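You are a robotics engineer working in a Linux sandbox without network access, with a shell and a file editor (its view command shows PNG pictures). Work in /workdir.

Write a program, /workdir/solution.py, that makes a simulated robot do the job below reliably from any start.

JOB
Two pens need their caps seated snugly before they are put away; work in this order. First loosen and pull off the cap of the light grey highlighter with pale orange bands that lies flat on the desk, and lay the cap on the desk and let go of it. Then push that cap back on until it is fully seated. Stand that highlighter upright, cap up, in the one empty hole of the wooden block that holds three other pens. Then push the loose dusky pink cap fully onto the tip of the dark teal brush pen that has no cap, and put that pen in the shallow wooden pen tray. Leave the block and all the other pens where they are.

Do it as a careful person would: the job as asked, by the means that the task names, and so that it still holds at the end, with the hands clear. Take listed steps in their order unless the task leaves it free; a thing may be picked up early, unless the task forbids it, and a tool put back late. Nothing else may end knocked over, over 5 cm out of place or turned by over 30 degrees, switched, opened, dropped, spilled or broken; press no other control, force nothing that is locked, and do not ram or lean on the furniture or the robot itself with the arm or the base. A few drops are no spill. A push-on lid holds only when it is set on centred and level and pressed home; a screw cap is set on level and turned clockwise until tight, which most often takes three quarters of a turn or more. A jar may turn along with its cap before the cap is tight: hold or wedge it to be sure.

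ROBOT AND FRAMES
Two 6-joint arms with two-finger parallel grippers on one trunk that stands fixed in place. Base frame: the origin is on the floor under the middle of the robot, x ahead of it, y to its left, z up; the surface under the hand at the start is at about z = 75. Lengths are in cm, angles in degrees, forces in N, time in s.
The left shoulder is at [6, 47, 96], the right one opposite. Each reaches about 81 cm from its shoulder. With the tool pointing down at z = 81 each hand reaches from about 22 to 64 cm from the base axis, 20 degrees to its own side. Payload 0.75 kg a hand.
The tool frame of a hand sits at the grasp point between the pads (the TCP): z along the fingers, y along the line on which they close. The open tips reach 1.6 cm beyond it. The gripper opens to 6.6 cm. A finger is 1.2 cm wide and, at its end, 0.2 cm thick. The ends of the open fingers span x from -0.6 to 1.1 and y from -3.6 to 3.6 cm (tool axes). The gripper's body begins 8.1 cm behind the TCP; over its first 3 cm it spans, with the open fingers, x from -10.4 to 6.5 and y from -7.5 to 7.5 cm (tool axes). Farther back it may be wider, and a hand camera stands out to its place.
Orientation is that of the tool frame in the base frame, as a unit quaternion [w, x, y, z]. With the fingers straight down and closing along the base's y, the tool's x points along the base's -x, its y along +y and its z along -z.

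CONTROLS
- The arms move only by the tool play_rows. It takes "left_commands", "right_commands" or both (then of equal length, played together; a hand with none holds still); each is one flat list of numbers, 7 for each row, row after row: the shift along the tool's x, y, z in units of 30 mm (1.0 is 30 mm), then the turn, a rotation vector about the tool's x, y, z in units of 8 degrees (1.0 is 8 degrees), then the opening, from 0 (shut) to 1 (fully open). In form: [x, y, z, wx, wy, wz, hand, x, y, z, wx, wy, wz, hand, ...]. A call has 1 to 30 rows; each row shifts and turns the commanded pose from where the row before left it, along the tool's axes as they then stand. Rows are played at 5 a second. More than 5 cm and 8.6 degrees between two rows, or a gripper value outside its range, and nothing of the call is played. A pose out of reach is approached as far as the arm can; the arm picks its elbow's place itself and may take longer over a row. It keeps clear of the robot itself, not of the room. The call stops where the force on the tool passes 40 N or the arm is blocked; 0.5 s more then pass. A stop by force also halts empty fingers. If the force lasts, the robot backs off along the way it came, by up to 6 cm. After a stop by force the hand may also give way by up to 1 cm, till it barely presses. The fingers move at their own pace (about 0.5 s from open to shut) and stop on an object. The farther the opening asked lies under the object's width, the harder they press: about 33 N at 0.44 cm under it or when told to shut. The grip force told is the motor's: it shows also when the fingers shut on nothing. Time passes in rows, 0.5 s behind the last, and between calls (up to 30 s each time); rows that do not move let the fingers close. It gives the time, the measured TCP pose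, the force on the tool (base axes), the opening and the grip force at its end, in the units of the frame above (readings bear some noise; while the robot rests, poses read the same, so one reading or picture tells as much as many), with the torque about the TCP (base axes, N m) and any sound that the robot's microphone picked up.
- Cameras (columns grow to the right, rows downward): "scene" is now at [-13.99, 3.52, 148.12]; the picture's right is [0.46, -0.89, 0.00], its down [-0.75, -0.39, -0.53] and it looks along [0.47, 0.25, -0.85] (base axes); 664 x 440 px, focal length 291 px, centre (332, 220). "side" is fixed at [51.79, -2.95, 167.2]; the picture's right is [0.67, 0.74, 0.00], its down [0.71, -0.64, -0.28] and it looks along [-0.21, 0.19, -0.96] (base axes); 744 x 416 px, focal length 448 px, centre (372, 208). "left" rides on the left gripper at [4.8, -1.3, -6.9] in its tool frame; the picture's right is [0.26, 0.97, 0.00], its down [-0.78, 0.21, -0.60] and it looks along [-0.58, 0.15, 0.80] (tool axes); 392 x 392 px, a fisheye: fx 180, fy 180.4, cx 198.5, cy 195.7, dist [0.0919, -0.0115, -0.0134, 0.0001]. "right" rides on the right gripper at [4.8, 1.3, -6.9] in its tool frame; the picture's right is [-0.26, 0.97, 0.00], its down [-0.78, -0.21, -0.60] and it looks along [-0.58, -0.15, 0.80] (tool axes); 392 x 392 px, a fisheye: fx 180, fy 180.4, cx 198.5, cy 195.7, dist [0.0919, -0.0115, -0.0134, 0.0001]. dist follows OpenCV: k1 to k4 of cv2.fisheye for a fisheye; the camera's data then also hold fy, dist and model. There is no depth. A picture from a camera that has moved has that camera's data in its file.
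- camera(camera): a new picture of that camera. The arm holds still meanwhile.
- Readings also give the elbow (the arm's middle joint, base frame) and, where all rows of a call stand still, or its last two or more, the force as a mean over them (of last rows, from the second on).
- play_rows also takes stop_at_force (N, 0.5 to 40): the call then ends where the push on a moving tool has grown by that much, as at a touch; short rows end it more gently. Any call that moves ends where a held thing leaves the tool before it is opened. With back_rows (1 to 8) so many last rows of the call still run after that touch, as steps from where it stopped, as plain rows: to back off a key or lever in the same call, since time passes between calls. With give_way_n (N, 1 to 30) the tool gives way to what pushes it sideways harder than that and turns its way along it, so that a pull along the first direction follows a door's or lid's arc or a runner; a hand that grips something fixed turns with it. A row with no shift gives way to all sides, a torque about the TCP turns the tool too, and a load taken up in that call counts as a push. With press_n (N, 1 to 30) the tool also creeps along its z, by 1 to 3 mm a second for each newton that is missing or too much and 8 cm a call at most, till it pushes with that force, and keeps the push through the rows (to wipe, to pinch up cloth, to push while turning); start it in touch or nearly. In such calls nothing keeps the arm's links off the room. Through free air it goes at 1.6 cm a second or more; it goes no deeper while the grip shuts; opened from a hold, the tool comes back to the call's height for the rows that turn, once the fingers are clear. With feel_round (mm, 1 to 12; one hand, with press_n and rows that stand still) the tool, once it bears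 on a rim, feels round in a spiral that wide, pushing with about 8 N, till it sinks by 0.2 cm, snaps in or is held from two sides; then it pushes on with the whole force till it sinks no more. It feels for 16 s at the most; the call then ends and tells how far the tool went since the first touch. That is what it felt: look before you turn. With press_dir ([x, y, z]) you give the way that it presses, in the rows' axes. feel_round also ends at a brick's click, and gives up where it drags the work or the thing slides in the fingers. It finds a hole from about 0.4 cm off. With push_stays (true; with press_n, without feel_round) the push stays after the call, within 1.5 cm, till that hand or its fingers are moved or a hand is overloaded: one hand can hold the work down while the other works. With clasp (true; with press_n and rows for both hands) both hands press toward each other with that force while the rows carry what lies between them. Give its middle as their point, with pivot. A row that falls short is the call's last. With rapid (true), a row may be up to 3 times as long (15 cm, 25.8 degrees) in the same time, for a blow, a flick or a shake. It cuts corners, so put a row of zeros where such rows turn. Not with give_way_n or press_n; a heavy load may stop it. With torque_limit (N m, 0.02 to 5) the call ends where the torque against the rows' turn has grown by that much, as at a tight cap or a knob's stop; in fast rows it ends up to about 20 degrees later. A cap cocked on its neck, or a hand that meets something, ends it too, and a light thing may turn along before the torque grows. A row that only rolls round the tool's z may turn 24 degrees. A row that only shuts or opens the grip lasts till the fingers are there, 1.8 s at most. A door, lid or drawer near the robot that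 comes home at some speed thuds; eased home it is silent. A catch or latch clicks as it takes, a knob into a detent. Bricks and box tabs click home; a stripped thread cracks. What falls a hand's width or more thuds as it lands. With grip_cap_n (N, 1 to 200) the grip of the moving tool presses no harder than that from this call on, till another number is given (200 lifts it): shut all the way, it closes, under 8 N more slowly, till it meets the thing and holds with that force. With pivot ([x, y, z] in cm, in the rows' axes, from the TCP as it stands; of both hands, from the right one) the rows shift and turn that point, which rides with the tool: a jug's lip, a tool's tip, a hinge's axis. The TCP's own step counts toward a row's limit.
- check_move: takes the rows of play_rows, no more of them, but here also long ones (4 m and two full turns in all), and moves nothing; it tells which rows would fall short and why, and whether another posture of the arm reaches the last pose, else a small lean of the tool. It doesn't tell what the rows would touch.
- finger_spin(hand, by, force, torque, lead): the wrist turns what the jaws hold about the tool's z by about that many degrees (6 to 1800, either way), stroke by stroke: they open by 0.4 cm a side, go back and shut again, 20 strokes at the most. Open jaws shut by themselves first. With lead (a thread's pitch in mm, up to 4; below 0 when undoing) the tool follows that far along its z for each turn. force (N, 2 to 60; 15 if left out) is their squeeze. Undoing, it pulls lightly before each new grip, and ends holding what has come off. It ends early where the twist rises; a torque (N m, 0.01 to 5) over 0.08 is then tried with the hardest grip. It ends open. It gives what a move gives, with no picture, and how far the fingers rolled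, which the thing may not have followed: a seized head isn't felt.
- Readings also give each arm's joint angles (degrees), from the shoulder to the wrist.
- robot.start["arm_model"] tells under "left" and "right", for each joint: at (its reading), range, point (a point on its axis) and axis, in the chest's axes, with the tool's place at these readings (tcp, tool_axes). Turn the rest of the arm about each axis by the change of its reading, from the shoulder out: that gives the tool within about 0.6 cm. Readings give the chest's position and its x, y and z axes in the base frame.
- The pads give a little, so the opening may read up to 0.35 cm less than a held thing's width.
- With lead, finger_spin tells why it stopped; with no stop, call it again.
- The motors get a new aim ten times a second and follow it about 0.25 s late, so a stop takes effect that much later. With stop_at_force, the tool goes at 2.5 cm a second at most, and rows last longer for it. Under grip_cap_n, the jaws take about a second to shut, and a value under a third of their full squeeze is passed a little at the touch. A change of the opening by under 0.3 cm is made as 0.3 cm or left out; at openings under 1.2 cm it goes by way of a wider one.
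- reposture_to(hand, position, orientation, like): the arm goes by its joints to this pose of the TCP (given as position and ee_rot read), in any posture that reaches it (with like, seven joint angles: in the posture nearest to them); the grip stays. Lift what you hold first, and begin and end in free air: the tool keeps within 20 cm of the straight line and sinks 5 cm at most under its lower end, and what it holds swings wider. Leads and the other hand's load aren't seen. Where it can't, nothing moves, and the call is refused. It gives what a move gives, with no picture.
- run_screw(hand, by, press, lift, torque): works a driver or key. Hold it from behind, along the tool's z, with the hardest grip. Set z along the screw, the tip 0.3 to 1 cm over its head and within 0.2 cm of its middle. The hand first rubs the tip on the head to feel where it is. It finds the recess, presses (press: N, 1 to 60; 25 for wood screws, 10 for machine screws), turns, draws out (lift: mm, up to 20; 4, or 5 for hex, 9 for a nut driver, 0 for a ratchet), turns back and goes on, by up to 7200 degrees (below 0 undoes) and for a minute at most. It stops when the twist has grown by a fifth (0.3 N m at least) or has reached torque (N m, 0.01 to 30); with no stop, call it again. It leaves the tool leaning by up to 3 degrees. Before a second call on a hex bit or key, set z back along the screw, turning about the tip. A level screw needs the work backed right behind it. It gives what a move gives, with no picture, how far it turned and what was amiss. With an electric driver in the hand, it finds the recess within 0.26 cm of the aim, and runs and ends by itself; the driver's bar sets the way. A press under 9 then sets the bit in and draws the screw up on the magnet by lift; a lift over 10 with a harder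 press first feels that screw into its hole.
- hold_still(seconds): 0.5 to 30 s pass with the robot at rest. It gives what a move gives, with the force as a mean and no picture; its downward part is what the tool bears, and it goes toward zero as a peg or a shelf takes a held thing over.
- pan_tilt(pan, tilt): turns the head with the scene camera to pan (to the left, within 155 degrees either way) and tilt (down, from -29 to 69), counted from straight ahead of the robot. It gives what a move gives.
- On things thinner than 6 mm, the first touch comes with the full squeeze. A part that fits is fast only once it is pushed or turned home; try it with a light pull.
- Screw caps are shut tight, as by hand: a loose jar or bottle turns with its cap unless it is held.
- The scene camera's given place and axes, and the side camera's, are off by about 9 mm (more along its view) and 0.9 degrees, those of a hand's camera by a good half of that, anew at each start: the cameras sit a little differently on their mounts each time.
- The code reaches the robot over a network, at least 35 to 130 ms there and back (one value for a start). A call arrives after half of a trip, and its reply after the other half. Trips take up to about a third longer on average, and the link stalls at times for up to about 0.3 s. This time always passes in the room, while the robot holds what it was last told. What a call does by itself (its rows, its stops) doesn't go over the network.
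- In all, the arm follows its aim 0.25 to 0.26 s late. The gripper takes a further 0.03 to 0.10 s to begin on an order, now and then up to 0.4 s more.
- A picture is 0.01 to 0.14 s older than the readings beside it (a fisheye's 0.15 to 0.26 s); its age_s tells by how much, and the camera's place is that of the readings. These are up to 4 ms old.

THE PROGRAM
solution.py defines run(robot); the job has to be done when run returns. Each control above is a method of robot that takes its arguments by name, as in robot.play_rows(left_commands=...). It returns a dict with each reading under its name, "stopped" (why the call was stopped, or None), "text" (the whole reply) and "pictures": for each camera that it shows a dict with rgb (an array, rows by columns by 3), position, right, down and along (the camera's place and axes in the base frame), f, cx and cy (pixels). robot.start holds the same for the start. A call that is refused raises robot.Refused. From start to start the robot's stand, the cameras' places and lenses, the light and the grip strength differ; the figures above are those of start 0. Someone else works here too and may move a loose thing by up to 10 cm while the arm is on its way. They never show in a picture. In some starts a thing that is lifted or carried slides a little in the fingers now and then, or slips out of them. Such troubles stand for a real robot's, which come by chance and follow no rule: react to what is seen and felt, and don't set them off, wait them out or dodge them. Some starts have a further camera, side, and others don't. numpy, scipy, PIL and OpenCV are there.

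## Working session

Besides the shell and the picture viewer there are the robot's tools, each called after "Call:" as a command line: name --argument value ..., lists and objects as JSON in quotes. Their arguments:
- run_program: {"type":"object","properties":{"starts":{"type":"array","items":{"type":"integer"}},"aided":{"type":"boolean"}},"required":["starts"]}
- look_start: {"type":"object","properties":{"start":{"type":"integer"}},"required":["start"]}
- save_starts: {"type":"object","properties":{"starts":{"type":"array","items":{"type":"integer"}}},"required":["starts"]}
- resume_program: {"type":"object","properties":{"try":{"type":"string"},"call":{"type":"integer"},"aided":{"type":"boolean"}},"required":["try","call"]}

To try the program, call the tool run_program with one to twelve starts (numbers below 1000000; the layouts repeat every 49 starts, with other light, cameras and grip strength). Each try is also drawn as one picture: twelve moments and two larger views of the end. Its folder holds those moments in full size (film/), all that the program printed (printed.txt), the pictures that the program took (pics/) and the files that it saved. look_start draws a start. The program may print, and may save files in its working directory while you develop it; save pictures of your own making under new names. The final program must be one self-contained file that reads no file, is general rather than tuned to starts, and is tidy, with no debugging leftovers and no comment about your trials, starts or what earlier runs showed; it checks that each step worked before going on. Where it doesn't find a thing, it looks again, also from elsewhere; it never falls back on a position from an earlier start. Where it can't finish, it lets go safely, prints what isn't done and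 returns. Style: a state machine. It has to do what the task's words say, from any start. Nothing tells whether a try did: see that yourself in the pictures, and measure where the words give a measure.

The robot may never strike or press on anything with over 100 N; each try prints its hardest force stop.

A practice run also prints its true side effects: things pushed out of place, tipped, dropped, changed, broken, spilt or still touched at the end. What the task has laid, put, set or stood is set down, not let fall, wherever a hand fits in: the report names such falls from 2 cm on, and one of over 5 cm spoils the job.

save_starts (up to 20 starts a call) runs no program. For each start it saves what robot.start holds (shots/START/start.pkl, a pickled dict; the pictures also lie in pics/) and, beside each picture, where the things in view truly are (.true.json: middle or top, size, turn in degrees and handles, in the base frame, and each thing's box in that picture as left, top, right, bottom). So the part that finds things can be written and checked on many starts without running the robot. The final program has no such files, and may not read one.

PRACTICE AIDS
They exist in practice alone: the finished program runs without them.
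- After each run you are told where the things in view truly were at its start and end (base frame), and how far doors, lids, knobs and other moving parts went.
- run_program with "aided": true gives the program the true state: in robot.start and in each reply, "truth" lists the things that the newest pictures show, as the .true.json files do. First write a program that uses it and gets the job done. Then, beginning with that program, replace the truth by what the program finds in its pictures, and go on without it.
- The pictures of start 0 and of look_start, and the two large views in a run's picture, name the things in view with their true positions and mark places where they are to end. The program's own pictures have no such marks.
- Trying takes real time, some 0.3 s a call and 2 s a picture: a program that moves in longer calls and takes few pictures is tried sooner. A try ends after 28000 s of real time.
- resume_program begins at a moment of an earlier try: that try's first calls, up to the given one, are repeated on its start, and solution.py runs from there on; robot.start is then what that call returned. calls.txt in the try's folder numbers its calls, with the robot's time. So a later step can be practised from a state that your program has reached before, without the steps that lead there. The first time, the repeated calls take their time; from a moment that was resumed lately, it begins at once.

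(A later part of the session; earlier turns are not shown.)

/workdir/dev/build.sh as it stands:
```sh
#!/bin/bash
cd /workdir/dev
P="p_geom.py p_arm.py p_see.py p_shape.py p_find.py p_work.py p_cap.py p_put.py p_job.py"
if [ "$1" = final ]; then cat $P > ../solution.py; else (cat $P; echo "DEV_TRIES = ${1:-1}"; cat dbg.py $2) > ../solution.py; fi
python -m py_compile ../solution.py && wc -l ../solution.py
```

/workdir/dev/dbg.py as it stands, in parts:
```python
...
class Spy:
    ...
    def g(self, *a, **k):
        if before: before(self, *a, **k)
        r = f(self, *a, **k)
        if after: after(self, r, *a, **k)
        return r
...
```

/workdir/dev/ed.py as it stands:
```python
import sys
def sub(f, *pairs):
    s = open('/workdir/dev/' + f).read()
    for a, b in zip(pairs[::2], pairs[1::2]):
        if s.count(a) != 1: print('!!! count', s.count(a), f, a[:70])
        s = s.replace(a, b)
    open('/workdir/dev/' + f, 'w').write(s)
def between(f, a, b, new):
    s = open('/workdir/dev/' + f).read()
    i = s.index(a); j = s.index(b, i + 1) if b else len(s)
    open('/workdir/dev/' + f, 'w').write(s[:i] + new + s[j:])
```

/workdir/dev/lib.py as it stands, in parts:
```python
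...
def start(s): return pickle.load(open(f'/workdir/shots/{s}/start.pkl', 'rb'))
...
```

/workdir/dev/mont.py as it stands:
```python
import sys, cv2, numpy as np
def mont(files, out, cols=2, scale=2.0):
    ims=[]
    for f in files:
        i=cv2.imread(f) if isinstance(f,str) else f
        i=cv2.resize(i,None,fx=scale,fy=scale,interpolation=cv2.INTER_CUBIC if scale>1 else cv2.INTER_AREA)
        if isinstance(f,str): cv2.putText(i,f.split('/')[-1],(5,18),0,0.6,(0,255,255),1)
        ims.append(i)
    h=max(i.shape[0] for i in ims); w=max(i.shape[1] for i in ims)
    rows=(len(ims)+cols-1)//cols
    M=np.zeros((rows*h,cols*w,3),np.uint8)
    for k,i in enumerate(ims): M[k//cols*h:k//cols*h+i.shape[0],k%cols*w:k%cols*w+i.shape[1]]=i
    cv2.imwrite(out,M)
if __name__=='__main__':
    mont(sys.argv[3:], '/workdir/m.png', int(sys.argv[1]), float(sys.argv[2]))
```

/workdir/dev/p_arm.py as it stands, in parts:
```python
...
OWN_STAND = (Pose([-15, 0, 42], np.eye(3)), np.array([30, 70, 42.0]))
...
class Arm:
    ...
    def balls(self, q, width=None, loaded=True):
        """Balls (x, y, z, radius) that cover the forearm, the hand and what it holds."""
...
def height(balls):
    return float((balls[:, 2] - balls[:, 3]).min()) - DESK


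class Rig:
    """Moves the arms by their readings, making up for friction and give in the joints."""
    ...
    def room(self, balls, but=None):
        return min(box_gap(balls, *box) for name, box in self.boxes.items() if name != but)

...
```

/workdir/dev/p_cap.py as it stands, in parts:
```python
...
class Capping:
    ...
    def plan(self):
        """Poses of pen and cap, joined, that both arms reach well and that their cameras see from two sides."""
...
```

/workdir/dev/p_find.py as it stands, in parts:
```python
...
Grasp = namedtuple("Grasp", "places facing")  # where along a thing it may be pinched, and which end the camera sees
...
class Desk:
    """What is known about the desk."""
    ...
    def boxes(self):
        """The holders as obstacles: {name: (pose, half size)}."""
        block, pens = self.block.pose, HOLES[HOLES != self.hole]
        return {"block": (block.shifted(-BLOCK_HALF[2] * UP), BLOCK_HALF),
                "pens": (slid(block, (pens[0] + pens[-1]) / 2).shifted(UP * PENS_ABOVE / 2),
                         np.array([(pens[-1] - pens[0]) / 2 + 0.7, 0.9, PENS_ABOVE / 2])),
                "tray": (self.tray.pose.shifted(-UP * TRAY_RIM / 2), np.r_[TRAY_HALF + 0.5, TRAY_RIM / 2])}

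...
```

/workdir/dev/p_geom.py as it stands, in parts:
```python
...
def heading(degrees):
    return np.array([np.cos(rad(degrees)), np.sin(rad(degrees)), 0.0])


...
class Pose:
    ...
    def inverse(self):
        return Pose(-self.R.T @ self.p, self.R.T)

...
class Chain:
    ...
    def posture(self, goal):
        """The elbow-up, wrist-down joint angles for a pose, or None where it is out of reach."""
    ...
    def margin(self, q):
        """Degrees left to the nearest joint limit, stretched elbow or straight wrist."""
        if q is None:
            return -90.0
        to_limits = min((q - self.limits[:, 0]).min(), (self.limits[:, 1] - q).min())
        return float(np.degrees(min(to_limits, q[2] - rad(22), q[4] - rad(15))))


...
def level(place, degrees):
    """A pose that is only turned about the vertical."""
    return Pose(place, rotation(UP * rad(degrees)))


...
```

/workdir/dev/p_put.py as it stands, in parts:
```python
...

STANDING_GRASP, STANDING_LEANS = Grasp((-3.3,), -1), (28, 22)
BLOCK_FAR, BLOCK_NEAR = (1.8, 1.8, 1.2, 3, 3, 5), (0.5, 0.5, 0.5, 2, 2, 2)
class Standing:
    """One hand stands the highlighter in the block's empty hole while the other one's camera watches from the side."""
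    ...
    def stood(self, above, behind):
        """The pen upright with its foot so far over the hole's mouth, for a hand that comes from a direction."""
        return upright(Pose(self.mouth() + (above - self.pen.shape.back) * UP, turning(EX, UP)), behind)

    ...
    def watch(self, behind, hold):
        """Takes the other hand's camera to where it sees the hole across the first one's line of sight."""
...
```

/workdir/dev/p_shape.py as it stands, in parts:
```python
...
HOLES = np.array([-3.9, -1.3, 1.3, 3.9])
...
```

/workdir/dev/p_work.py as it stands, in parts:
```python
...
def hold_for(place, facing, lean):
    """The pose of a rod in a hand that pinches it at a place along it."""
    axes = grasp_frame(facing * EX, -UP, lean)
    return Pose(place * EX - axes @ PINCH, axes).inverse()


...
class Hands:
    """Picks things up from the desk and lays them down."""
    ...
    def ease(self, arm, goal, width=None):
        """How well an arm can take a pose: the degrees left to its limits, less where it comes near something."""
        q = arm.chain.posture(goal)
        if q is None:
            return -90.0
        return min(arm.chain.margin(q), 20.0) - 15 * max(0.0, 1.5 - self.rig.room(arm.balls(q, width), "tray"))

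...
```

View /workdir/runs/014_start0/film.png

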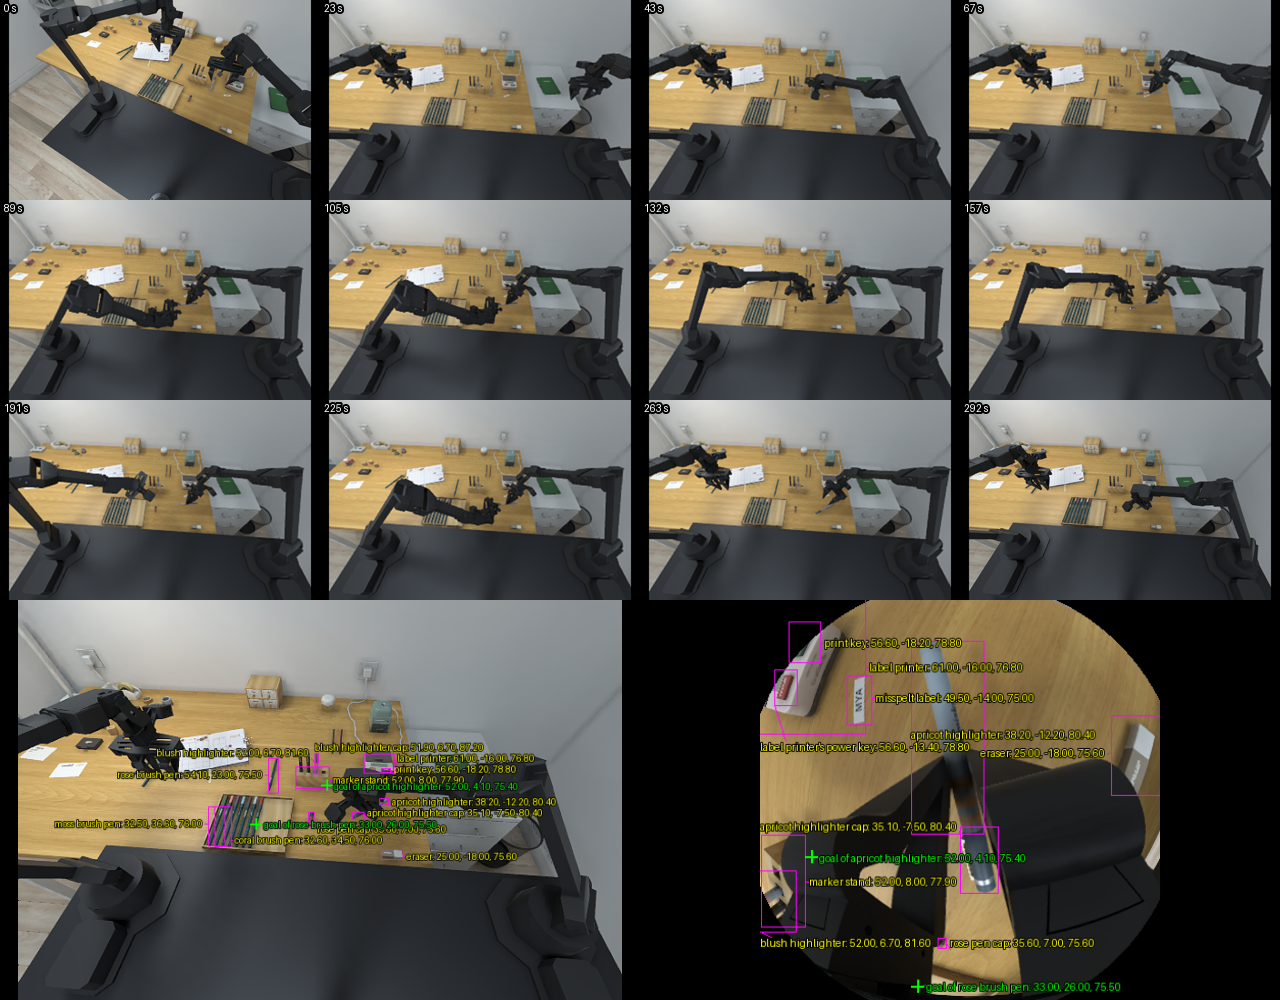

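```bash
cd /workdir/dev; cat > t5.py <<'E'
from lib import *
class R: pass
for s,sh in ((0,0),(1,-10)):
    r=R(); r.start=start(s); rig=Rig(r); desk=Desk()
    desk.block.pose=level((52,8+sh,80.8),90); desk.hole=HOLES[0]; desk.tray.pose=level((33,26+sh,76.6),0)
    rig.boxes={'stand':OWN_STAND,**desk.boxes()}; hands=Hands(rig,desk)
    print(np.degrees(rig.right.chain.limits).T)
    for arm in rig.arms:
      S=Standing(hands,arm)
      for place,facing,lean in ((-3.3,-1,28),(-3.3,-1,40),(-3.3,1,-28),(-3.3,1,-15),(-3.3,1,0),(-2,1,-15)):
        hold=hold_for(place,facing,lean); print(s,arm.side,place,facing,lean)
        out=[]
        for h in range(0,360,15):
            qs=[arm.chain.posture(S.stood(a,heading(h))*hold.inverse()) for a in (4,0,-5.4)]
            m=min(arm.chain.margin(q) for q in qs)
            if m>-25: out.append((h,round(m),round(min(rig.room(arm.balls(q,2.6,False)) for q in qs),1),round(min(rig.room(arm.balls(q,2.6)) for q in qs),1), round(height(arm.balls(qs[-1],2.6,False)),1), np.degrees(qs[-1]).round().astype(int).tolist()))
        for o in out[:9]: print('   ',o)
E
python t5.py
```

```text
[[-175. -104.    2. -175. -105. -175.]
 [ 175.   70.  178.  175.  126.  175.]]
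0 left -3.3 -1 28
    (75, 8, -1.2, -1.2, 5.0, [26, 62, 52, 68, 69, -108])
    (90, 17, -1.6, -1.6, 5.0, [28, 53, 72, 79, 53, -114])
    (105, 23, -1.2, -1.2, 5.0, [31, 47, 85, 97, 38, -123])
    (120, 6, -2.7, -2.7, 5.0, [36, 43, 93, 126, 26, -140])
    (135, -7, -2.1, -2.1, 5.0, [42, 41, 96, 173, 20, -174])
    (150, 2, -1.5, -1.5, 5.0, [48, 42, 95, -136, 24, 148])
    (165, 18, -1.1, -1.1, 5.0, [54, 45, 88, -103, 34, 126])
    (180, 19, -0.5, -0.5, 5.0, [57, 51, 76, -83, 48, 116])
    (195, 11, -0.1, -0.1, 5.0, [59, 59, 59, -70, 65, 109])
0 left -3.3 -1 40
    (75, 10, -1.1, -1.1, 6.6, [29, 60, 50, 54, 67, -97])
    (90, 19, -2.1, -2.1, 6.6, [30, 51, 68, 60, 50, -96])
    (105, 18, -1.1, -1.1, 6.6, [33, 45, 80, 68, 33, -94])
    (120, 3, -2.3, -2.3, 6.6, [37, 41, 87, 77, 18, -92])
    (135, -13, -2.2, -2.2, 6.6, [42, 40, 90, 80, 2, -82])
    (150, -2, -1.5, -1.5, 6.6, [47, 41, 88, -80, 13, 91])
    (165, 14, -1.3, -1.3, 6.6, [52, 44, 82, -71, 29, 94])
    (180, 21, -0.7, -0.7, 6.6, [55, 49, 72, -62, 45, 96])
    (195, 13, -0.2, -0.2, 6.6, [57, 57, 56, -55, 62, 97])
0 left -3.3 1 -28
    (75, 7, -1.3, -1.3, 2.1, [26, 63, 52, 68, 69, 72])
    (90, 17, -1.2, -1.2, 2.1, [28, 53, 73, 80, 53, 65])
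    (105, 23, -1.3, -1.3, 2.1, [31, 47, 86, 98, 38, 55])
    (120, 7, -2.8, -2.8, 2.1, [36, 43, 94, 128, 27, 37])
    (135, -6, -1.9, -1.9, 2.1, [42, 42, 97, 173, 21, 5])
    (150, 3, -1.6, -1.6, 2.1, [48, 43, 95, -138, 25, -30])
    (165, 19, -0.9, -0.9, 2.1, [54, 46, 89, -105, 35, -52])
    (180, 19, -0.4, -0.4, 2.1, [58, 51, 77, -84, 49, -63])
    (195, 10, -0.1, -0.1, 2.1, [60, 60, 59, -71, 65, -70])
0 left -3.3 1 -15
    (75, 2, -1.5, -1.5, -0.9, [24, 68, 51, 81, 75, 63])
    (90, 12, -2.8, -2.8, -0.9, [26, 58, 73, 96, 61, 51])
    (105, 18, -1.5, -1.5, -0.9, [30, 52, 88, 117, 50, 37])
    (120, 21, -2.8, -2.8, -0.9, [35, 48, 96, 144, 44, 21])
    (135, -1, -1.7, -1.7, -0.9, [42, 47, 100, 176, 42, 2])
    (150, 19, -1.5, -1.5, -0.9, [49, 47, 98, -152, 43, -16])
    (165, 20, -0.8, -0.8, -0.9, [55, 50, 90, -123, 48, -33])
    (180, 14, -0.3, -0.3, -0.9, [59, 56, 78, -100, 58, -48])
    (195, 5, -0.1, -0.1, -0.9, [61, 65, 58, -84, 71, -60])
0 left -3.3 1 0
    (75, -6, -1.4, -1.4, -3.9, [24, 76, 45, 95, 83, 58])
    (90, 5, -1.3, -1.3, -3.9, [25, 65, 70, 109, 72, 42])
    (105, 11, -1.4, -1.4, -4.0, [29, 59, 85, 128, 66, 27])
    (120, 14, -2.7, -2.7, -3.9, [35, 56, 94, 152, 63, 14])
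    (135, -2, -1.7, -1.7, -4.0, [42, 55, 98, 177, 63, 2])
    (150, 14, -1.5, -1.5, -4.0, [49, 56, 96, -158, 63, -10])
    (165, 12, -0.8, -0.8, -4.0, [56, 58, 88, -134, 65, -24])
    (180, 6, -0.2, -0.2, -4.0, [60, 64, 74, -113, 70, -38])
    (195, -3, -0.1, -0.1, -3.9, [62, 73, 53, -98, 80, -53])
0 left -2 1 -15
    (75, 4, -1.4, -1.4, 0.4, [24, 66, 52, 81, 75, 64])
    (90, 14, -1.5, -1.5, 0.4, [26, 56, 74, 95, 61, 52])
    (105, 20, -1.4, -1.4, 0.4, [30, 50, 88, 116, 50, 38])
    (120, 19, -2.8, -2.8, 0.4, [35, 46, 97, 143, 43, 22])
    (135, -1, -1.7, -1.7, 0.4, [42, 45, 101, 176, 40, 3])
    (150, 17, -1.5, -1.5, 0.4, [49, 45, 99, -152, 42, -17])
    (165, 21, -0.8, -0.8, 0.4, [55, 49, 91, -122, 48, -34])
    (180, 16, -0.3, -0.3, 0.4, [59, 54, 78, -100, 57, -49])
    (195, 7, -0.1, -0.1, 0.4, [61, 63, 59, -84, 71, -61])
0 right -3.3 -1 28
    (180, 4, -0.5, -0.5, 5.0, [62, 66, 44, -69, 56, 96])
    (195, 13, -0.1, -0.1, 5.0, [59, 57, 64, -82, 38, 104])
    (210, 6, 0.1, 0.1, 5.0, [54, 52, 74, -104, 22, 117])
    (225, -11, 0.3, 0.3, 5.0, [49, 50, 78, -160, 11, 162])
    (240, 0, 0.7, 0.7, 5.0, [44, 51, 77, 119, 17, -128])
    (255, 16, 0.8, 0.8, 5.0, [39, 54, 69, 89, 31, -108])
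    (270, 8, 0.8, 0.8, 5.0, [35, 62, 53, 74, 49, -100])
0 right -3.3 -1 40
    (180, 3, -0.7, -0.7, 6.6, [60, 67, 35, -50, 59, 79])
    (195, 13, -0.2, -0.2, 6.6, [57, 57, 56, -54, 39, 76])
    (210, 8, 0.1, 0.1, 6.6, [53, 52, 66, -51, 23, 64])
    (225, -4, 0.3, 0.3, 6.6, [49, 50, 70, -16, 11, 18])
    (240, 2, 0.7, 0.7, 6.6, [44, 51, 68, 45, 17, -54])
    (255, 16, 0.8, 0.8, 6.6, [40, 54, 61, 54, 32, -73])
    (270, 8, 0.8, 0.8, 6.6, [37, 62, 45, 52, 51, -79])
0 right -3.3 1 -28
    (180, 3, -0.4, -0.4, 2.1, [62, 67, 45, -70, 56, -82])
    (195, 13, -0.1, -0.1, 2.1, [59, 57, 65, -84, 38, -74])
    (210, 7, 0.1, 0.1, 2.1, [55, 52, 75, -107, 23, -60])
    (225, -11, 0.3, 0.3, 2.1, [49, 50, 79, -162, 12, -16])
    (240, 0, 0.7, 0.7, 2.1, [44, 51, 78, 123, 17, 48])
    (255, 15, 0.8, 0.8, 2.1, [39, 55, 70, 91, 32, 69])
    (270, 8, 0.8, 0.8, 2.1, [35, 62, 54, 75, 49, 79])
0 right -3.3 1 -15
    (180, 0, -0.3, -0.3, -0.9, [63, 70, 46, -87, 60, -68])
    (195, 9, -0.1, -0.1, -0.9, [60, 61, 67, -107, 46, -51])
    (210, 14, 0.1, 0.1, -0.9, [55, 56, 78, -136, 36, -31])
    (225, 3, 0.3, 0.3, -0.9, [49, 54, 83, -172, 32, -6])
    (240, 11, 0.6, 0.6, -0.9, [43, 54, 81, 149, 34, 22])
    (255, 12, 0.6, 0.6, -0.9, [38, 58, 73, 117, 41, 44])
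    (270, 4, 0.6, 0.6, -0.9, [34, 66, 56, 94, 54, 61])
0 right -3.3 1 0
    (180, -8, -0.2, -0.2, -3.9, [64, 78, 41, -103, 67, -58])
    (195, 2, -0.1, -0.1, -3.9, [61, 68, 64, -123, 59, -39])
    (210, 7, 0.1, 0.1, -4.0, [56, 63, 76, -148, 54, -21])
    (225, 0, 0.2, 0.2, -4.0, [49, 61, 81, -175, 52, -3])
    (240, 8, 0.2, 0.2, -3.9, [43, 62, 79, 158, 53, 14])
    (255, 5, 0.2, 0.2, -4.0, [37, 65, 70, 132, 56, 31])
    (270, -3, 0.2, 0.2, -3.9, [33, 73, 52, 111, 64, 50])
0 right -2 1 -15
    (180, 2, -0.3, -0.3, 0.4, [63, 68, 47, -87, 60, -69])
    (195, 11, -0.1, -0.1, 0.4, [60, 59, 68, -106, 46, -53])
    (210, 14, 0.1, 0.1, 0.4, [55, 54, 79, -134, 35, -33])
    (225, 3, 0.3, 0.3, 0.4, [49, 52, 84, -172, 31, -6])
    (240, 10, 0.7, 0.7, 0.4, [43, 53, 82, 149, 33, 23])
    (255, 14, 1.1, 1.1, 0.4, [38, 56, 73, 116, 41, 45])
    (270, 6, 1.5, 1.5, 0.4, [34, 64, 57, 94, 54, 62])
    (285, -15, 1.1, 1.1, 0.4, [31, 85, 13, 77, 72, 86])
[[-175. -104.    2. -175. -105. -175.]
 [ 175.   70.  178.  175.  126.  175.]]
1 left -3.3 -1 28
    (90, 5, -1.6, -1.6, 5.0, [37, 65, 47, 71, 48, -95])
    (105, 14, -1.2, -1.2, 5.0, [40, 56, 64, 86, 30, -103])
    (120, -2, -2.7, -2.7, 5.0, [45, 53, 72, 114, 14, -122])
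    (135, -10, -2.1, -2.1, 5.0, [50, 52, 74, -147, 9, 150])
    (150, 7, -1.5, -1.5, 5.0, [56, 54, 69, -96, 22, 109])
    (165, 10, -1.1, -1.1, 5.0, [60, 60, 57, -78, 39, 99])
    (180, -3, -0.5, -0.5, 5.0, [63, 73, 30, -65, 60, 89])
1 left -3.3 -1 40
    (90, 4, -2.1, -2.1, 6.6, [39, 66, 37, 49, 52, -74])
    (105, 13, -1.1, -1.1, 6.6, [42, 57, 55, 50, 33, -68])
    (120, 3, -2.3, -2.3, 6.6, [46, 53, 63, 37, 18, -45])
    (135, -1, -2.2, -2.2, 6.6, [50, 53, 64, -17, 14, 20])
    (150, 11, -1.5, -1.5, 6.6, [54, 55, 60, -47, 26, 60])
    (165, 9, -1.3, -1.3, 6.6, [58, 61, 47, -50, 43, 72])
1 left -3.3 1 -28
    (90, 5, -1.2, -1.2, 2.1, [37, 65, 48, 72, 48, 83])
    (105, 13, -1.3, -1.3, 2.1, [40, 57, 65, 88, 30, 74])
    (120, -2, -2.8, -2.8, 2.1, [45, 53, 73, 118, 15, 54])
    (135, -10, -1.9, -1.9, 2.1, [50, 52, 75, -151, 10, -26])
    (150, 8, -1.6, -1.6, 2.1, [56, 55, 70, -99, 23, -68])
    (165, 10, -0.9, -0.9, 2.1, [60, 60, 58, -79, 39, -79])
    (180, -3, -0.4, -0.4, 2.1, [63, 73, 31, -66, 60, -89])
1 left -3.3 1 -15
    (90, 2, -2.8, -2.8, -0.9, [35, 68, 51, 93, 52, 65])
    (105, 10, -1.5, -1.5, -0.9, [39, 60, 68, 117, 39, 46])
    (120, 8, -2.8, -2.8, -0.9, [45, 56, 77, 150, 31, 22])
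    (135, 5, -1.7, -1.7, -0.9, [51, 56, 78, -169, 29, -8])
    (150, 12, -1.5, -1.5, -0.9, [56, 58, 73, -131, 35, -36])
    (165, 6, -0.8, -0.8, -0.9, [61, 64, 61, -103, 46, -57])
    (180, -6, -0.3, -0.3, -0.9, [64, 76, 34, -84, 61, -75])
1 left -3.3 1 0
    (90, -6, -1.3, -1.3, -3.9, [35, 76, 47, 110, 61, 52])
    (105, 3, -1.4, -1.4, -3.9, [39, 67, 66, 133, 54, 32])
    (120, 6, -2.7, -2.7, -4.0, [44, 64, 75, 159, 50, 14])
    (135, 3, -1.7, -1.7, -4.0, [51, 63, 76, -172, 49, -5])
    (150, 5, -1.5, -1.5, -4.0, [57, 65, 71, -145, 52, -24])
    (165, -1, -0.8, -0.8, -3.9, [62, 71, 57, -120, 57, -43])
    (180, -16, -0.2, -0.2, -3.9, [65, 86, 24, -99, 66, -68])
1 left -2 1 -15
    (90, 4, -1.5, -1.5, 0.4, [35, 66, 52, 93, 52, 66])
    (105, 12, -1.4, -1.4, 0.4, [39, 58, 69, 116, 39, 48])
    (120, 7, -2.8, -2.8, 0.4, [45, 54, 78, 149, 30, 23])
    (135, 4, -1.7, -1.7, 0.4, [51, 54, 79, -168, 28, -9])
    (150, 14, -1.5, -1.5, 0.4, [56, 56, 74, -130, 34, -37])
    (165, 8, -0.8, -0.8, 0.4, [61, 62, 61, -102, 45, -58])
    (180, -4, -0.3, -0.3, 0.4, [64, 74, 36, -83, 61, -76])
1 right -3.3 -1 28
    (150, 2, -1.5, -1.5, 5.0, [59, 68, 40, -63, 81, 106])
    (165, 14, -1.1, -1.1, 5.0, [58, 56, 65, -72, 63, 113])
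    (180, 22, -0.5, -0.5, 5.0, [56, 48, 81, -86, 47, 120])
    (195, 17, -0.1, -0.1, 5.0, [52, 43, 92, -108, 34, 131])
    (210, 1, 0.1, 0.1, 5.0, [47, 41, 98, -142, 24, 153])
    (225, -5, 0.3, 0.3, 5.0, [40, 40, 100, 169, 22, -172])
    (240, 8, 0.7, 0.7, 5.0, [34, 41, 96, 125, 28, -142])
    (255, 24, 0.8, 0.8, 5.0, [29, 45, 88, 97, 39, -125])
    (270, 19, 0.8, 0.8, 5.0, [26, 51, 75, 79, 54, -116])
1 right -3.3 -1 40
    (150, 5, -1.5, -1.5, 6.6, [57, 65, 40, -51, 78, 99])
    (165, 17, -1.3, -1.3, 6.6, [56, 53, 63, -57, 60, 100])
    (180, 24, -0.7, -0.7, 6.6, [54, 46, 77, -65, 43, 99])
    (195, 12, -0.2, -0.2, 6.6, [50, 42, 86, -75, 27, 97])
    (210, -3, 0.1, 0.1, 6.6, [46, 39, 92, -89, 12, 99])
    (225, -11, 0.3, 0.3, 6.6, [41, 38, 93, 112, 4, -115])
    (240, 4, 0.7, 0.7, 6.6, [36, 40, 90, 82, 19, -98])
    (255, 19, 0.8, 0.8, 6.6, [32, 43, 83, 70, 34, -98])
    (270, 21, 0.8, 0.8, 6.6, [29, 49, 71, 61, 50, -99])
1 right -3.3 1 -28
    (150, 1, -1.6, -1.6, 2.1, [60, 69, 39, -63, 81, -74])
    (165, 14, -0.9, -0.9, 2.1, [59, 56, 66, -73, 63, -66])
    (180, 21, -0.4, -0.4, 2.1, [57, 49, 82, -87, 48, -59])
    (195, 18, -0.1, -0.1, 2.1, [52, 44, 93, -109, 35, -47])
    (210, 2, 0.1, 0.1, 2.1, [47, 41, 99, -144, 26, -26])
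    (225, -4, 0.3, 0.3, 2.1, [40, 40, 100, 170, 23, 7])
    (240, 8, 0.7, 0.7, 2.1, [34, 42, 97, 127, 29, 36])
    (255, 24, 0.8, 0.8, 2.1, [29, 46, 89, 99, 40, 53])
    (270, 18, 0.8, 0.8, 2.1, [26, 52, 76, 80, 54, 62])
1 right -3.3 1 -15
    (150, -5, -1.5, -1.5, -0.9, [61, 75, 35, -76, 86, -70])
    (165, 9, -0.8, -0.8, -0.9, [61, 61, 65, -86, 70, -56])
    (180, 16, -0.3, -0.3, -0.9, [58, 54, 83, -103, 57, -44])
    (195, 21, -0.1, -0.1, -0.9, [54, 49, 95, -127, 49, -30])
    (210, 19, 0.1, 0.1, -0.9, [48, 46, 101, -156, 45, -13])
    (225, 2, 0.3, 0.3, -0.9, [40, 45, 103, 173, 44, 4])
    (240, 23, 0.6, 0.6, -0.9, [33, 47, 99, 143, 46, 20])
    (255, 19, 0.6, 0.6, -0.9, [28, 51, 90, 116, 52, 36])
    (270, 13, 0.6, 0.6, -0.9, [24, 57, 76, 95, 62, 49])
1 right -3.3 1 0
    (150, -17, -1.5, -1.5, -3.9, [62, 87, 22, -89, 92, -71])
    (165, 1, -0.8, -0.8, -3.9, [61, 69, 61, -99, 79, -49])
    (180, 8, -0.2, -0.2, -3.9, [59, 62, 80, -115, 71, -35])
    (195, 13, -0.1, -0.1, -4.0, [54, 57, 92, -136, 66, -21])
    (210, 15, 0.1, 0.1, -3.9, [48, 54, 99, -160, 65, -9])
    (225, 0, 0.2, 0.2, -3.9, [40, 54, 101, 175, 65, 2])
    (240, 15, 0.2, 0.2, -4.0, [33, 55, 97, 150, 65, 14])
    (255, 11, 0.2, 0.2, -4.0, [27, 59, 87, 127, 68, 27])
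    (270, 6, 0.1, 0.1, -3.9, [23, 64, 72, 108, 74, 41])
1 right -2 1 -15
    (150, -3, -1.5, -1.5, 0.4, [61, 73, 37, -76, 86, -70])
    (165, 10, -0.8, -0.8, 0.4, [61, 60, 66, -86, 70, -57])
    (180, 18, -0.3, -0.3, 0.4, [58, 52, 83, -102, 57, -45])
    (195, 23, -0.1, -0.1, 0.4, [54, 47, 95, -126, 48, -31])
    (210, 18, 0.1, 0.1, 0.4, [48, 44, 102, -155, 43, -14])
    (225, 2, 0.3, 0.3, 0.4, [40, 43, 104, 173, 42, 4])
    (240, 21, 0.7, 0.7, 0.4, [33, 45, 100, 142, 45, 22])
    (255, 21, 1.1, 1.1, 0.4, [28, 49, 91, 115, 52, 37])
    (270, 15, 1.5, 1.5, 0.4, [24, 55, 77, 94, 62, 50])
```

```bash
cd /workdir/dev; python - <<'E'
from ed import *
sub('p_put.py','Grasp((-3.3,), -1), (28, 22)','Grasp((-2.0,), -1), (28, 22)')
sub('p_work.py','max(0.0, 1.5 - self.rig.room','max(0.0, 1.2 - self.rig.room')
E
./build.sh 1
```

```text
1726 ../solution.py
```

Call:
run_program --starts '[0,1]' --aided true

```text
start 0: the program ran to its end; ended at 287 s after 163 calls; force stops 0; side effects: highlighter apricot is still touched; picture: runs/015_start0/film.png
truly, at the start (base frame, cm): apricot highlighter middle [54.2, -3.0, 75.6], turned -90.0 degrees; marker stand's hole top [52.0, 4.1, 75.4], turned -90.0 degrees; rose brush pen middle [54.1, 23.0, 75.5], turned -90.0 degrees; pen tray top [33.0, 26.0, 75.5], turned -90.0 degrees; blush highlighter cap middle [51.9, 6.7, 87.2], turned 0.0 degrees; sepia fineliner cap middle [51.9, 9.3, 87.2], turned 0.0 degrees; black fineliner cap middle [51.9, 11.9, 87.2], turned 0.0 degrees; rose pen cap middle [35.6, 7.0, 75.6], turned -90.0 degrees; blush highlighter middle [52.0, 6.7, 81.6], turned 0.0 degrees; sepia fineliner middle [52.0, 9.3, 81.6], turned 0.0 degrees; black fineliner middle [52.0,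 11.9, 81.6], turned 0.0 degrees; marker stand middle [52.0, 8.0, 77.9], turned -90.0 degrees; misspelt label middle [49.5, -14.0, 75.0], turned -66.0 degrees; eraser middle [25.0, -18.0, 75.6], turned -90.0 degrees; label printer's power key middle [56.6, -13.4, 78.8], slid to -0.0 (shut 0.0, open 0.2); brick brush pen middle [32.5, 24.3, 76.0], turned -90.0 degrees
truly, at the end (base frame, cm): apricot highlighter middle [38.2, -12.2, 80.1], turned 34.0 degrees; marker stand's hole top [52.0, 4.1, 75.4], turned -90.0 degrees; rose brush pen middle [54.1, 23.0, 75.5], turned -90.0 degrees; pen tray top [33.0, 26.0, 75.5], turned -90.0 degrees; apricot highlighter cap middle [35.0, -7.6, 80.2], turned 34.0 degrees; misspelt label middle [49.5, -14.0, 75.0], turned -66.0 degrees; eraser middle [25.0, -18.0, 75.6], turned -90.0 degrees; rose pen cap middle [35.6, 7.0, 75.6], turned -90.0 degrees; label printer's power key middle [56.6, -13.4, 78.8], slid to -0.0 (shut 0.0, open 0.2); print key middle [56.6, -18.2, 78.8], slid to -0.0 (shut 0.0, open 0.2); blush highlighter middle [52.0, 6.7, 81.6], turned 0.0 degrees; blush highlighter cap middle [51.9, 6.7, 87.2], turned 0.0 degrees; marker stand middle [52.0, 8.0, 77.9], turned -90.0 degrees; label printer middle [61.0, -16.0, 76.8], turned -90.0 degrees; moss brush pen middle [32.5, 36.6, 76.0], turned -90.0 degrees; sepia fineliner middle [52.0, 9.3, 81.6], turned 0.0 degrees
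truly, parts that move: label printer's power key slides from 0 (shut) to 2 (open) mm: -0 at the start, -0 to -0 on the way, -0 at the end; print key slides from 0 (shut) to 2 (open) mm: -0 at the start, -0 to -0 on the way, -0 at the end; cassette flap turns from 0 (shut) to 110 (open) degrees: -0 at the start, -0 to -0 on the way, -0 at the end
stand: the hole is out of reach
Not done: stand the highlighter in the block; push the pink cap onto the brush pen; put the brush pen in the tray

start 1: the program ran to its end; ended at 299 s after 163 calls; force stops 0; side effects: highlighter apricot is still touched; picture: runs/015_start1/film.png
truly, at the start (base frame, cm): apricot highlighter middle [54.2, -13.0, 75.6], turned -90.0 degrees; marker stand's hole top [52.0, -5.9, 75.4], turned -90.0 degrees; rose brush pen middle [54.0, 13.0, 75.5], turned -90.0 degrees; pen tray top [33.0, 16.0, 75.5], turned -90.0 degrees; black fineliner cap middle [51.9, 1.9, 87.2], turned 0.0 degrees; brick brush pen middle [32.5, 14.3, 76.0], turned -90.0 degrees; mist brush pen middle [32.7, 16.3, 76.0], turned -90.0 degrees; cocoa brush pen middle [32.6, 18.4, 76.0], turned -90.0 degrees; sky brush pen middle [32.5, 20.4, 76.0], turned -90.0 degrees; pen tray middle [33.0, 16.0, 75.8], turned -90.0 degrees; sepia fineliner cap middle [51.9, -0.7, 87.2], turned 0.0 degrees; brick pen cap middle [40.0, 14.3, 76.1], turned -90.0 degrees; plum brush pen middle [32.7, 22.5, 76.0], turned -90.0 degrees; mist pen cap middle [40.2, 16.3, 76.1], turned -90.0 degrees; cocoa pen cap middle [40.1, 18.4, 76.1], turned -90.0 degrees; sky pen cap middle [40.0, 20.4, 76.1], turned -90.0 degrees
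truly, at the end (base frame, cm): apricot highlighter middle [39.4, -17.9, 80.1], turned 24.0 degrees; marker stand's hole top [52.0, -5.9, 75.4], turned -90.0 degrees; rose brush pen middle [54.0, 13.0, 75.5], turned -90.0 degrees; pen tray top [33.0, 16.0, 75.5], turned -90.0 degrees; apricot highlighter cap middle [37.2, -12.7, 80.3], turned -157.0 degrees; rose pen cap middle [35.6, -3.0, 75.6], turned -90.0 degrees; misspelt label middle [49.5, -24.0, 75.0], turned -66.0 degrees; blush highlighter middle [52.0, -3.3, 81.6], turned 0.0 degrees; eraser middle [25.0, -28.0, 75.6], turned -90.0 degrees; blush highlighter cap middle [51.9, -3.3, 87.2], turned 0.0 degrees; marker stand middle [52.0, -2.0, 77.9], turned -90.0 degrees; label printer's power key middle [56.6, -23.4, 78.8], slid to -0.0 (shut 0.0, open 0.2); sepia fineliner middle [52.0, -0.7, 81.6], turned 0.0 degrees; sepia fineliner cap middle [51.9, -0.7, 87.2], turned 0.0 degrees; black fineliner middle [52.0, 1.9, 81.6], turned 0.0 degrees; print key middle [56.6, -28.2, 78.8], slid to -0.0 (shut 0.0, open 0.2)
truly, parts that move: print key slides from 0 (shut) to 2 (open) mm: -0 at the start, -0 to -0 on the way, -0 at the end; label printer's power key slides from 0 (shut) to 2 (open) mm: -0 at the start, -0 to -0 on the way, -0 at the end; cassette flap turns from 0 (shut) to 110 (open) degrees: -0 at the start, -0 to -0 on the way, -0 at the end
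stand: the hole is out of reach
Not done: stand the highlighter in the block; push the pink cap onto the brush pen; put the brush pen in the tray
```

```bash
cd /workdir/dev; python - <<'E'
from ed import *
sub('p_work.py','self.rig.room(arm.balls(q, width), "tray")','self.rig.room(arm.balls(q, width, loaded=False), "tray")')
E
cat > t6.py <<'E'
from lib import *
class R: pass
for s,sh in ((0,0),(11,-5),(1,-10)):
    r=R(); r.start=start(s); rig=Rig(r); desk=Desk()
    desk.block.pose=level((52,8+sh,80.8),90); desk.hole=HOLES[0]; desk.tray.pose=level((33,26+sh,76.6),0)
    rig.boxes={'stand':OWN_STAND,**desk.boxes()}; hands=Hands(rig,desk)
    arm=rig.right; arm.load=desk.marker; desk.marker.hold=hold=hold_for(-2,-1,28)
    S=Standing(hands,arm); b=S.plan(hold); print(b)
    rig.grip=lambda *a:None; S.observe=lambda *a:None
    def tr(arm,g): q=arm.chain.posture(g); print(g.p,g.R[:,2],np.degrees(q),arm.chain.margin(q),rig.room(arm.balls(q)),height(arm.balls(q)), (g*arm.mount).p)
    rig.travel=tr
    S.watch(b,hold)
E
python t6.py; ./build.sh 1
```

```text
[-0.17 -0.98  0.  ]
[41.36  8.1  88.86] [ 0.85 -0.31 -0.42] [  60.68   25.78  114.75 -114.08   40.24  -72.01] 25.24490586263897 6.572509217296031 9.267413954692685 [36.78  8.18 96.11]
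[-0.17 -0.98  0.  ]
[41.37  3.03 88.9 ] [ 0.85 -0.31 -0.42] [  63.99   31.36  103.61 -104.72   40.3   -81.09] 25.29671674504761 6.565055486482227 9.306288981345133 [36.78  3.18 96.11]
[-0. -1.  0.]
[40.79 -3.85 88.91] [ 0.89 -0.16 -0.42] [ 70.43  44.36  77.95 -81.79  52.81 -99.36] 25.64209429715835 7.516588711744078 9.282888191100568 [36.3  -4.53 96.11]
1726 ../solution.py
```

Call:
run_program --starts '[0,1]' --aided true

```text
start 0: the program ran to its end; ended at 495 s after 283 calls; force stops 0; side effects: none; picture: runs/016_start0/film.png
truly, at the start (base frame, cm): apricot highlighter middle [54.2, -3.0, 75.6], turned -90.0 degrees; marker stand's hole top [52.0, 4.1, 75.4], turned -90.0 degrees; rose brush pen middle [54.1, 23.0, 75.5], turned -90.0 degrees; pen tray top [33.0, 26.0, 75.5], turned -90.0 degrees; blush highlighter cap middle [51.9, 6.7, 87.2], turned 0.0 degrees; sepia fineliner cap middle [51.9, 9.3, 87.2], turned 0.0 degrees; black fineliner cap middle [51.9, 11.9, 87.2], turned 0.0 degrees; rose pen cap middle [35.6, 7.0, 75.6], turned -90.0 degrees; blush highlighter middle [52.0, 6.7, 81.6], turned 0.0 degrees; sepia fineliner middle [52.0, 9.3, 81.6], turned 0.0 degrees; black fineliner middle [52.0, 11.9, 81.6], turned 0.0 degrees; marker stand middle [52.0, 8.0, 77.9], turned -90.0 degrees; misspelt label middle [49.5, -14.0, 75.0], turned -66.0 degrees; eraser middle [25.0, -18.0, 75.6], turned -90.0 degrees; label printer's power key middle [56.6, -13.4, 78.8], slid to -0.0 (shut 0.0, open 0.2); brick brush pen middle [32.5, 24.3, 76.0], turned -90.0 degrees
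truly, at the end (base frame, cm): apricot highlighter middle [52.1, 4.2, 81.6], turned -70.0 degrees; marker stand's hole top [52.1, 4.2, 75.4], turned -90.0 degrees; rose brush pen middle [33.7, 18.7, 76.1], turned -104.0 degrees; pen tray top [33.0, 26.0, 75.5], turned -90.0 degrees; moss brush pen middle [32.5, 36.6, 76.0], turned -90.0 degrees; coral brush pen middle [32.6, 34.5, 76.0], turned -90.0 degrees; plum brush pen middle [32.7, 32.5, 76.0], turned -90.0 degrees; sky brush pen middle [32.5, 30.4, 76.0], turned -90.0 degrees; moss pen cap middle [40.0, 36.6, 76.1], turned -90.0 degrees; coral pen cap middle [40.1, 34.5, 76.1], turned -90.0 degrees; cocoa brush pen middle [32.6, 28.4, 76.0], turned -90.0 degrees; plum pen cap middle [40.2, 32.5, 76.1], turned -90.0 degrees; sky pen cap middle [40.0, 30.4, 76.1], turned -90.0 degrees; mist brush pen middle [32.7, 26.3, 76.0], turned -90.0 degrees; cocoa pen cap middle [40.1, 28.4, 76.1], turned -90.0 degrees; pen tray middle [33.0, 26.0, 75.8], turned -90.0 degrees
truly, parts that move: label printer's power key slides from 0 (shut) to 2 (open) mm: -0 at the start, -0 to -0 on the way, -0 at the end; print key slides from 0 (shut) to 2 (open) mm: -0 at the start, -0 to -0 on the way, -0 at the end; cassette flap turns from 0 (shut) to 110 (open) degrees: -0 at the start, -0 to -0 on the way, -0 at the end

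start 1: the program ran to its end; ended at 252 s after 153 calls; force stops 0; side effects: highlighter apricot is still touched; highlighter apricot/cap is still touched; picture: runs/016_start1/film.png
truly, at the start (base frame, cm): apricot highlighter middle [54.2, -13.0, 75.6], turned -90.0 degrees; marker stand's hole top [52.0, -5.9, 75.4], turned -90.0 degrees; rose brush pen middle [54.0, 13.0, 75.5], turned -90.0 degrees; pen tray top [33.0, 16.0, 75.5], turned -90.0 degrees; black fineliner cap middle [51.9, 1.9, 87.2], turned 0.0 degrees; brick brush pen middle [32.5, 14.3, 76.0], turned -90.0 degrees; mist brush pen middle [32.7, 16.3, 76.0], turned -90.0 degrees; cocoa brush pen middle [32.6, 18.4, 76.0], turned -90.0 degrees; sky brush pen middle [32.5, 20.4, 76.0], turned -90.0 degrees; pen tray middle [33.0, 16.0, 75.8], turned -90.0 degrees; sepia fineliner cap middle [51.9, -0.7, 87.2], turned 0.0 degrees; brick pen cap middle [40.0, 14.3, 76.1], turned -90.0 degrees; plum brush pen middle [32.7, 22.5, 76.0], turned -90.0 degrees; mist pen cap middle [40.2, 16.3, 76.1], turned -90.0 degrees; cocoa pen cap middle [40.1, 18.4, 76.1], turned -90.0 degrees; sky pen cap middle [40.0, 20.4, 76.1], turned -90.0 degrees
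truly, at the end (base frame, cm): apricot highlighter middle [36.9, -17.9, 85.2], turned -5.0 degrees; marker stand's hole top [52.0, -5.9, 75.4], turned -90.0 degrees; rose brush pen middle [54.0, 13.0, 75.5], turned -90.0 degrees; pen tray top [33.0, 16.0, 75.5], turned -90.0 degrees; apricot highlighter cap middle [37.3, -5.6, 84.5], turned -5.0 degrees; rose pen cap middle [35.6, -3.0, 75.6], turned -90.0 degrees; blush highlighter cap middle [51.9, -3.3, 87.2], turned 0.0 degrees; blush highlighter middle [52.0, -3.3, 81.6], turned 0.0 degrees; sepia fineliner cap middle [51.9, -0.7, 87.2], turned 0.0 degrees; sepia fineliner middle [52.0, -0.7, 81.6], turned 0.0 degrees; black fineliner cap middle [51.9, 1.9, 87.2], turned 0.0 degrees; marker stand middle [52.0, -2.0, 77.9], turned -90.0 degrees; black fineliner middle [52.0, 1.9, 81.6], turned 0.0 degrees; misspelt label middle [49.5, -24.0, 75.0], turned -66.0 degrees; eraser middle [25.0, -28.0, 75.6], turned -90.0 degrees; brick pen cap middle [40.0, 14.3, 76.1], turned -90.0 degrees
truly, parts that move: print key slides from 0 (shut) to 2 (open) mm: -0 at the start, -0 to -0 on the way, -0 at the end; label printer's power key slides from 0 (shut) to 2 (open) mm: -0 at the start, -0 to -0 on the way, -0 at the end; cassette flap turns from 0 (shut) to 110 (open) degrees: -0 at the start, -0 to -0 on the way, -0 at the end
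recap: the highlighter's cap does not go over the tip
Not done: push that cap back on; stand the highlighter in the block; push the pink cap onto the brush pen; put the brush pen in the tray
```

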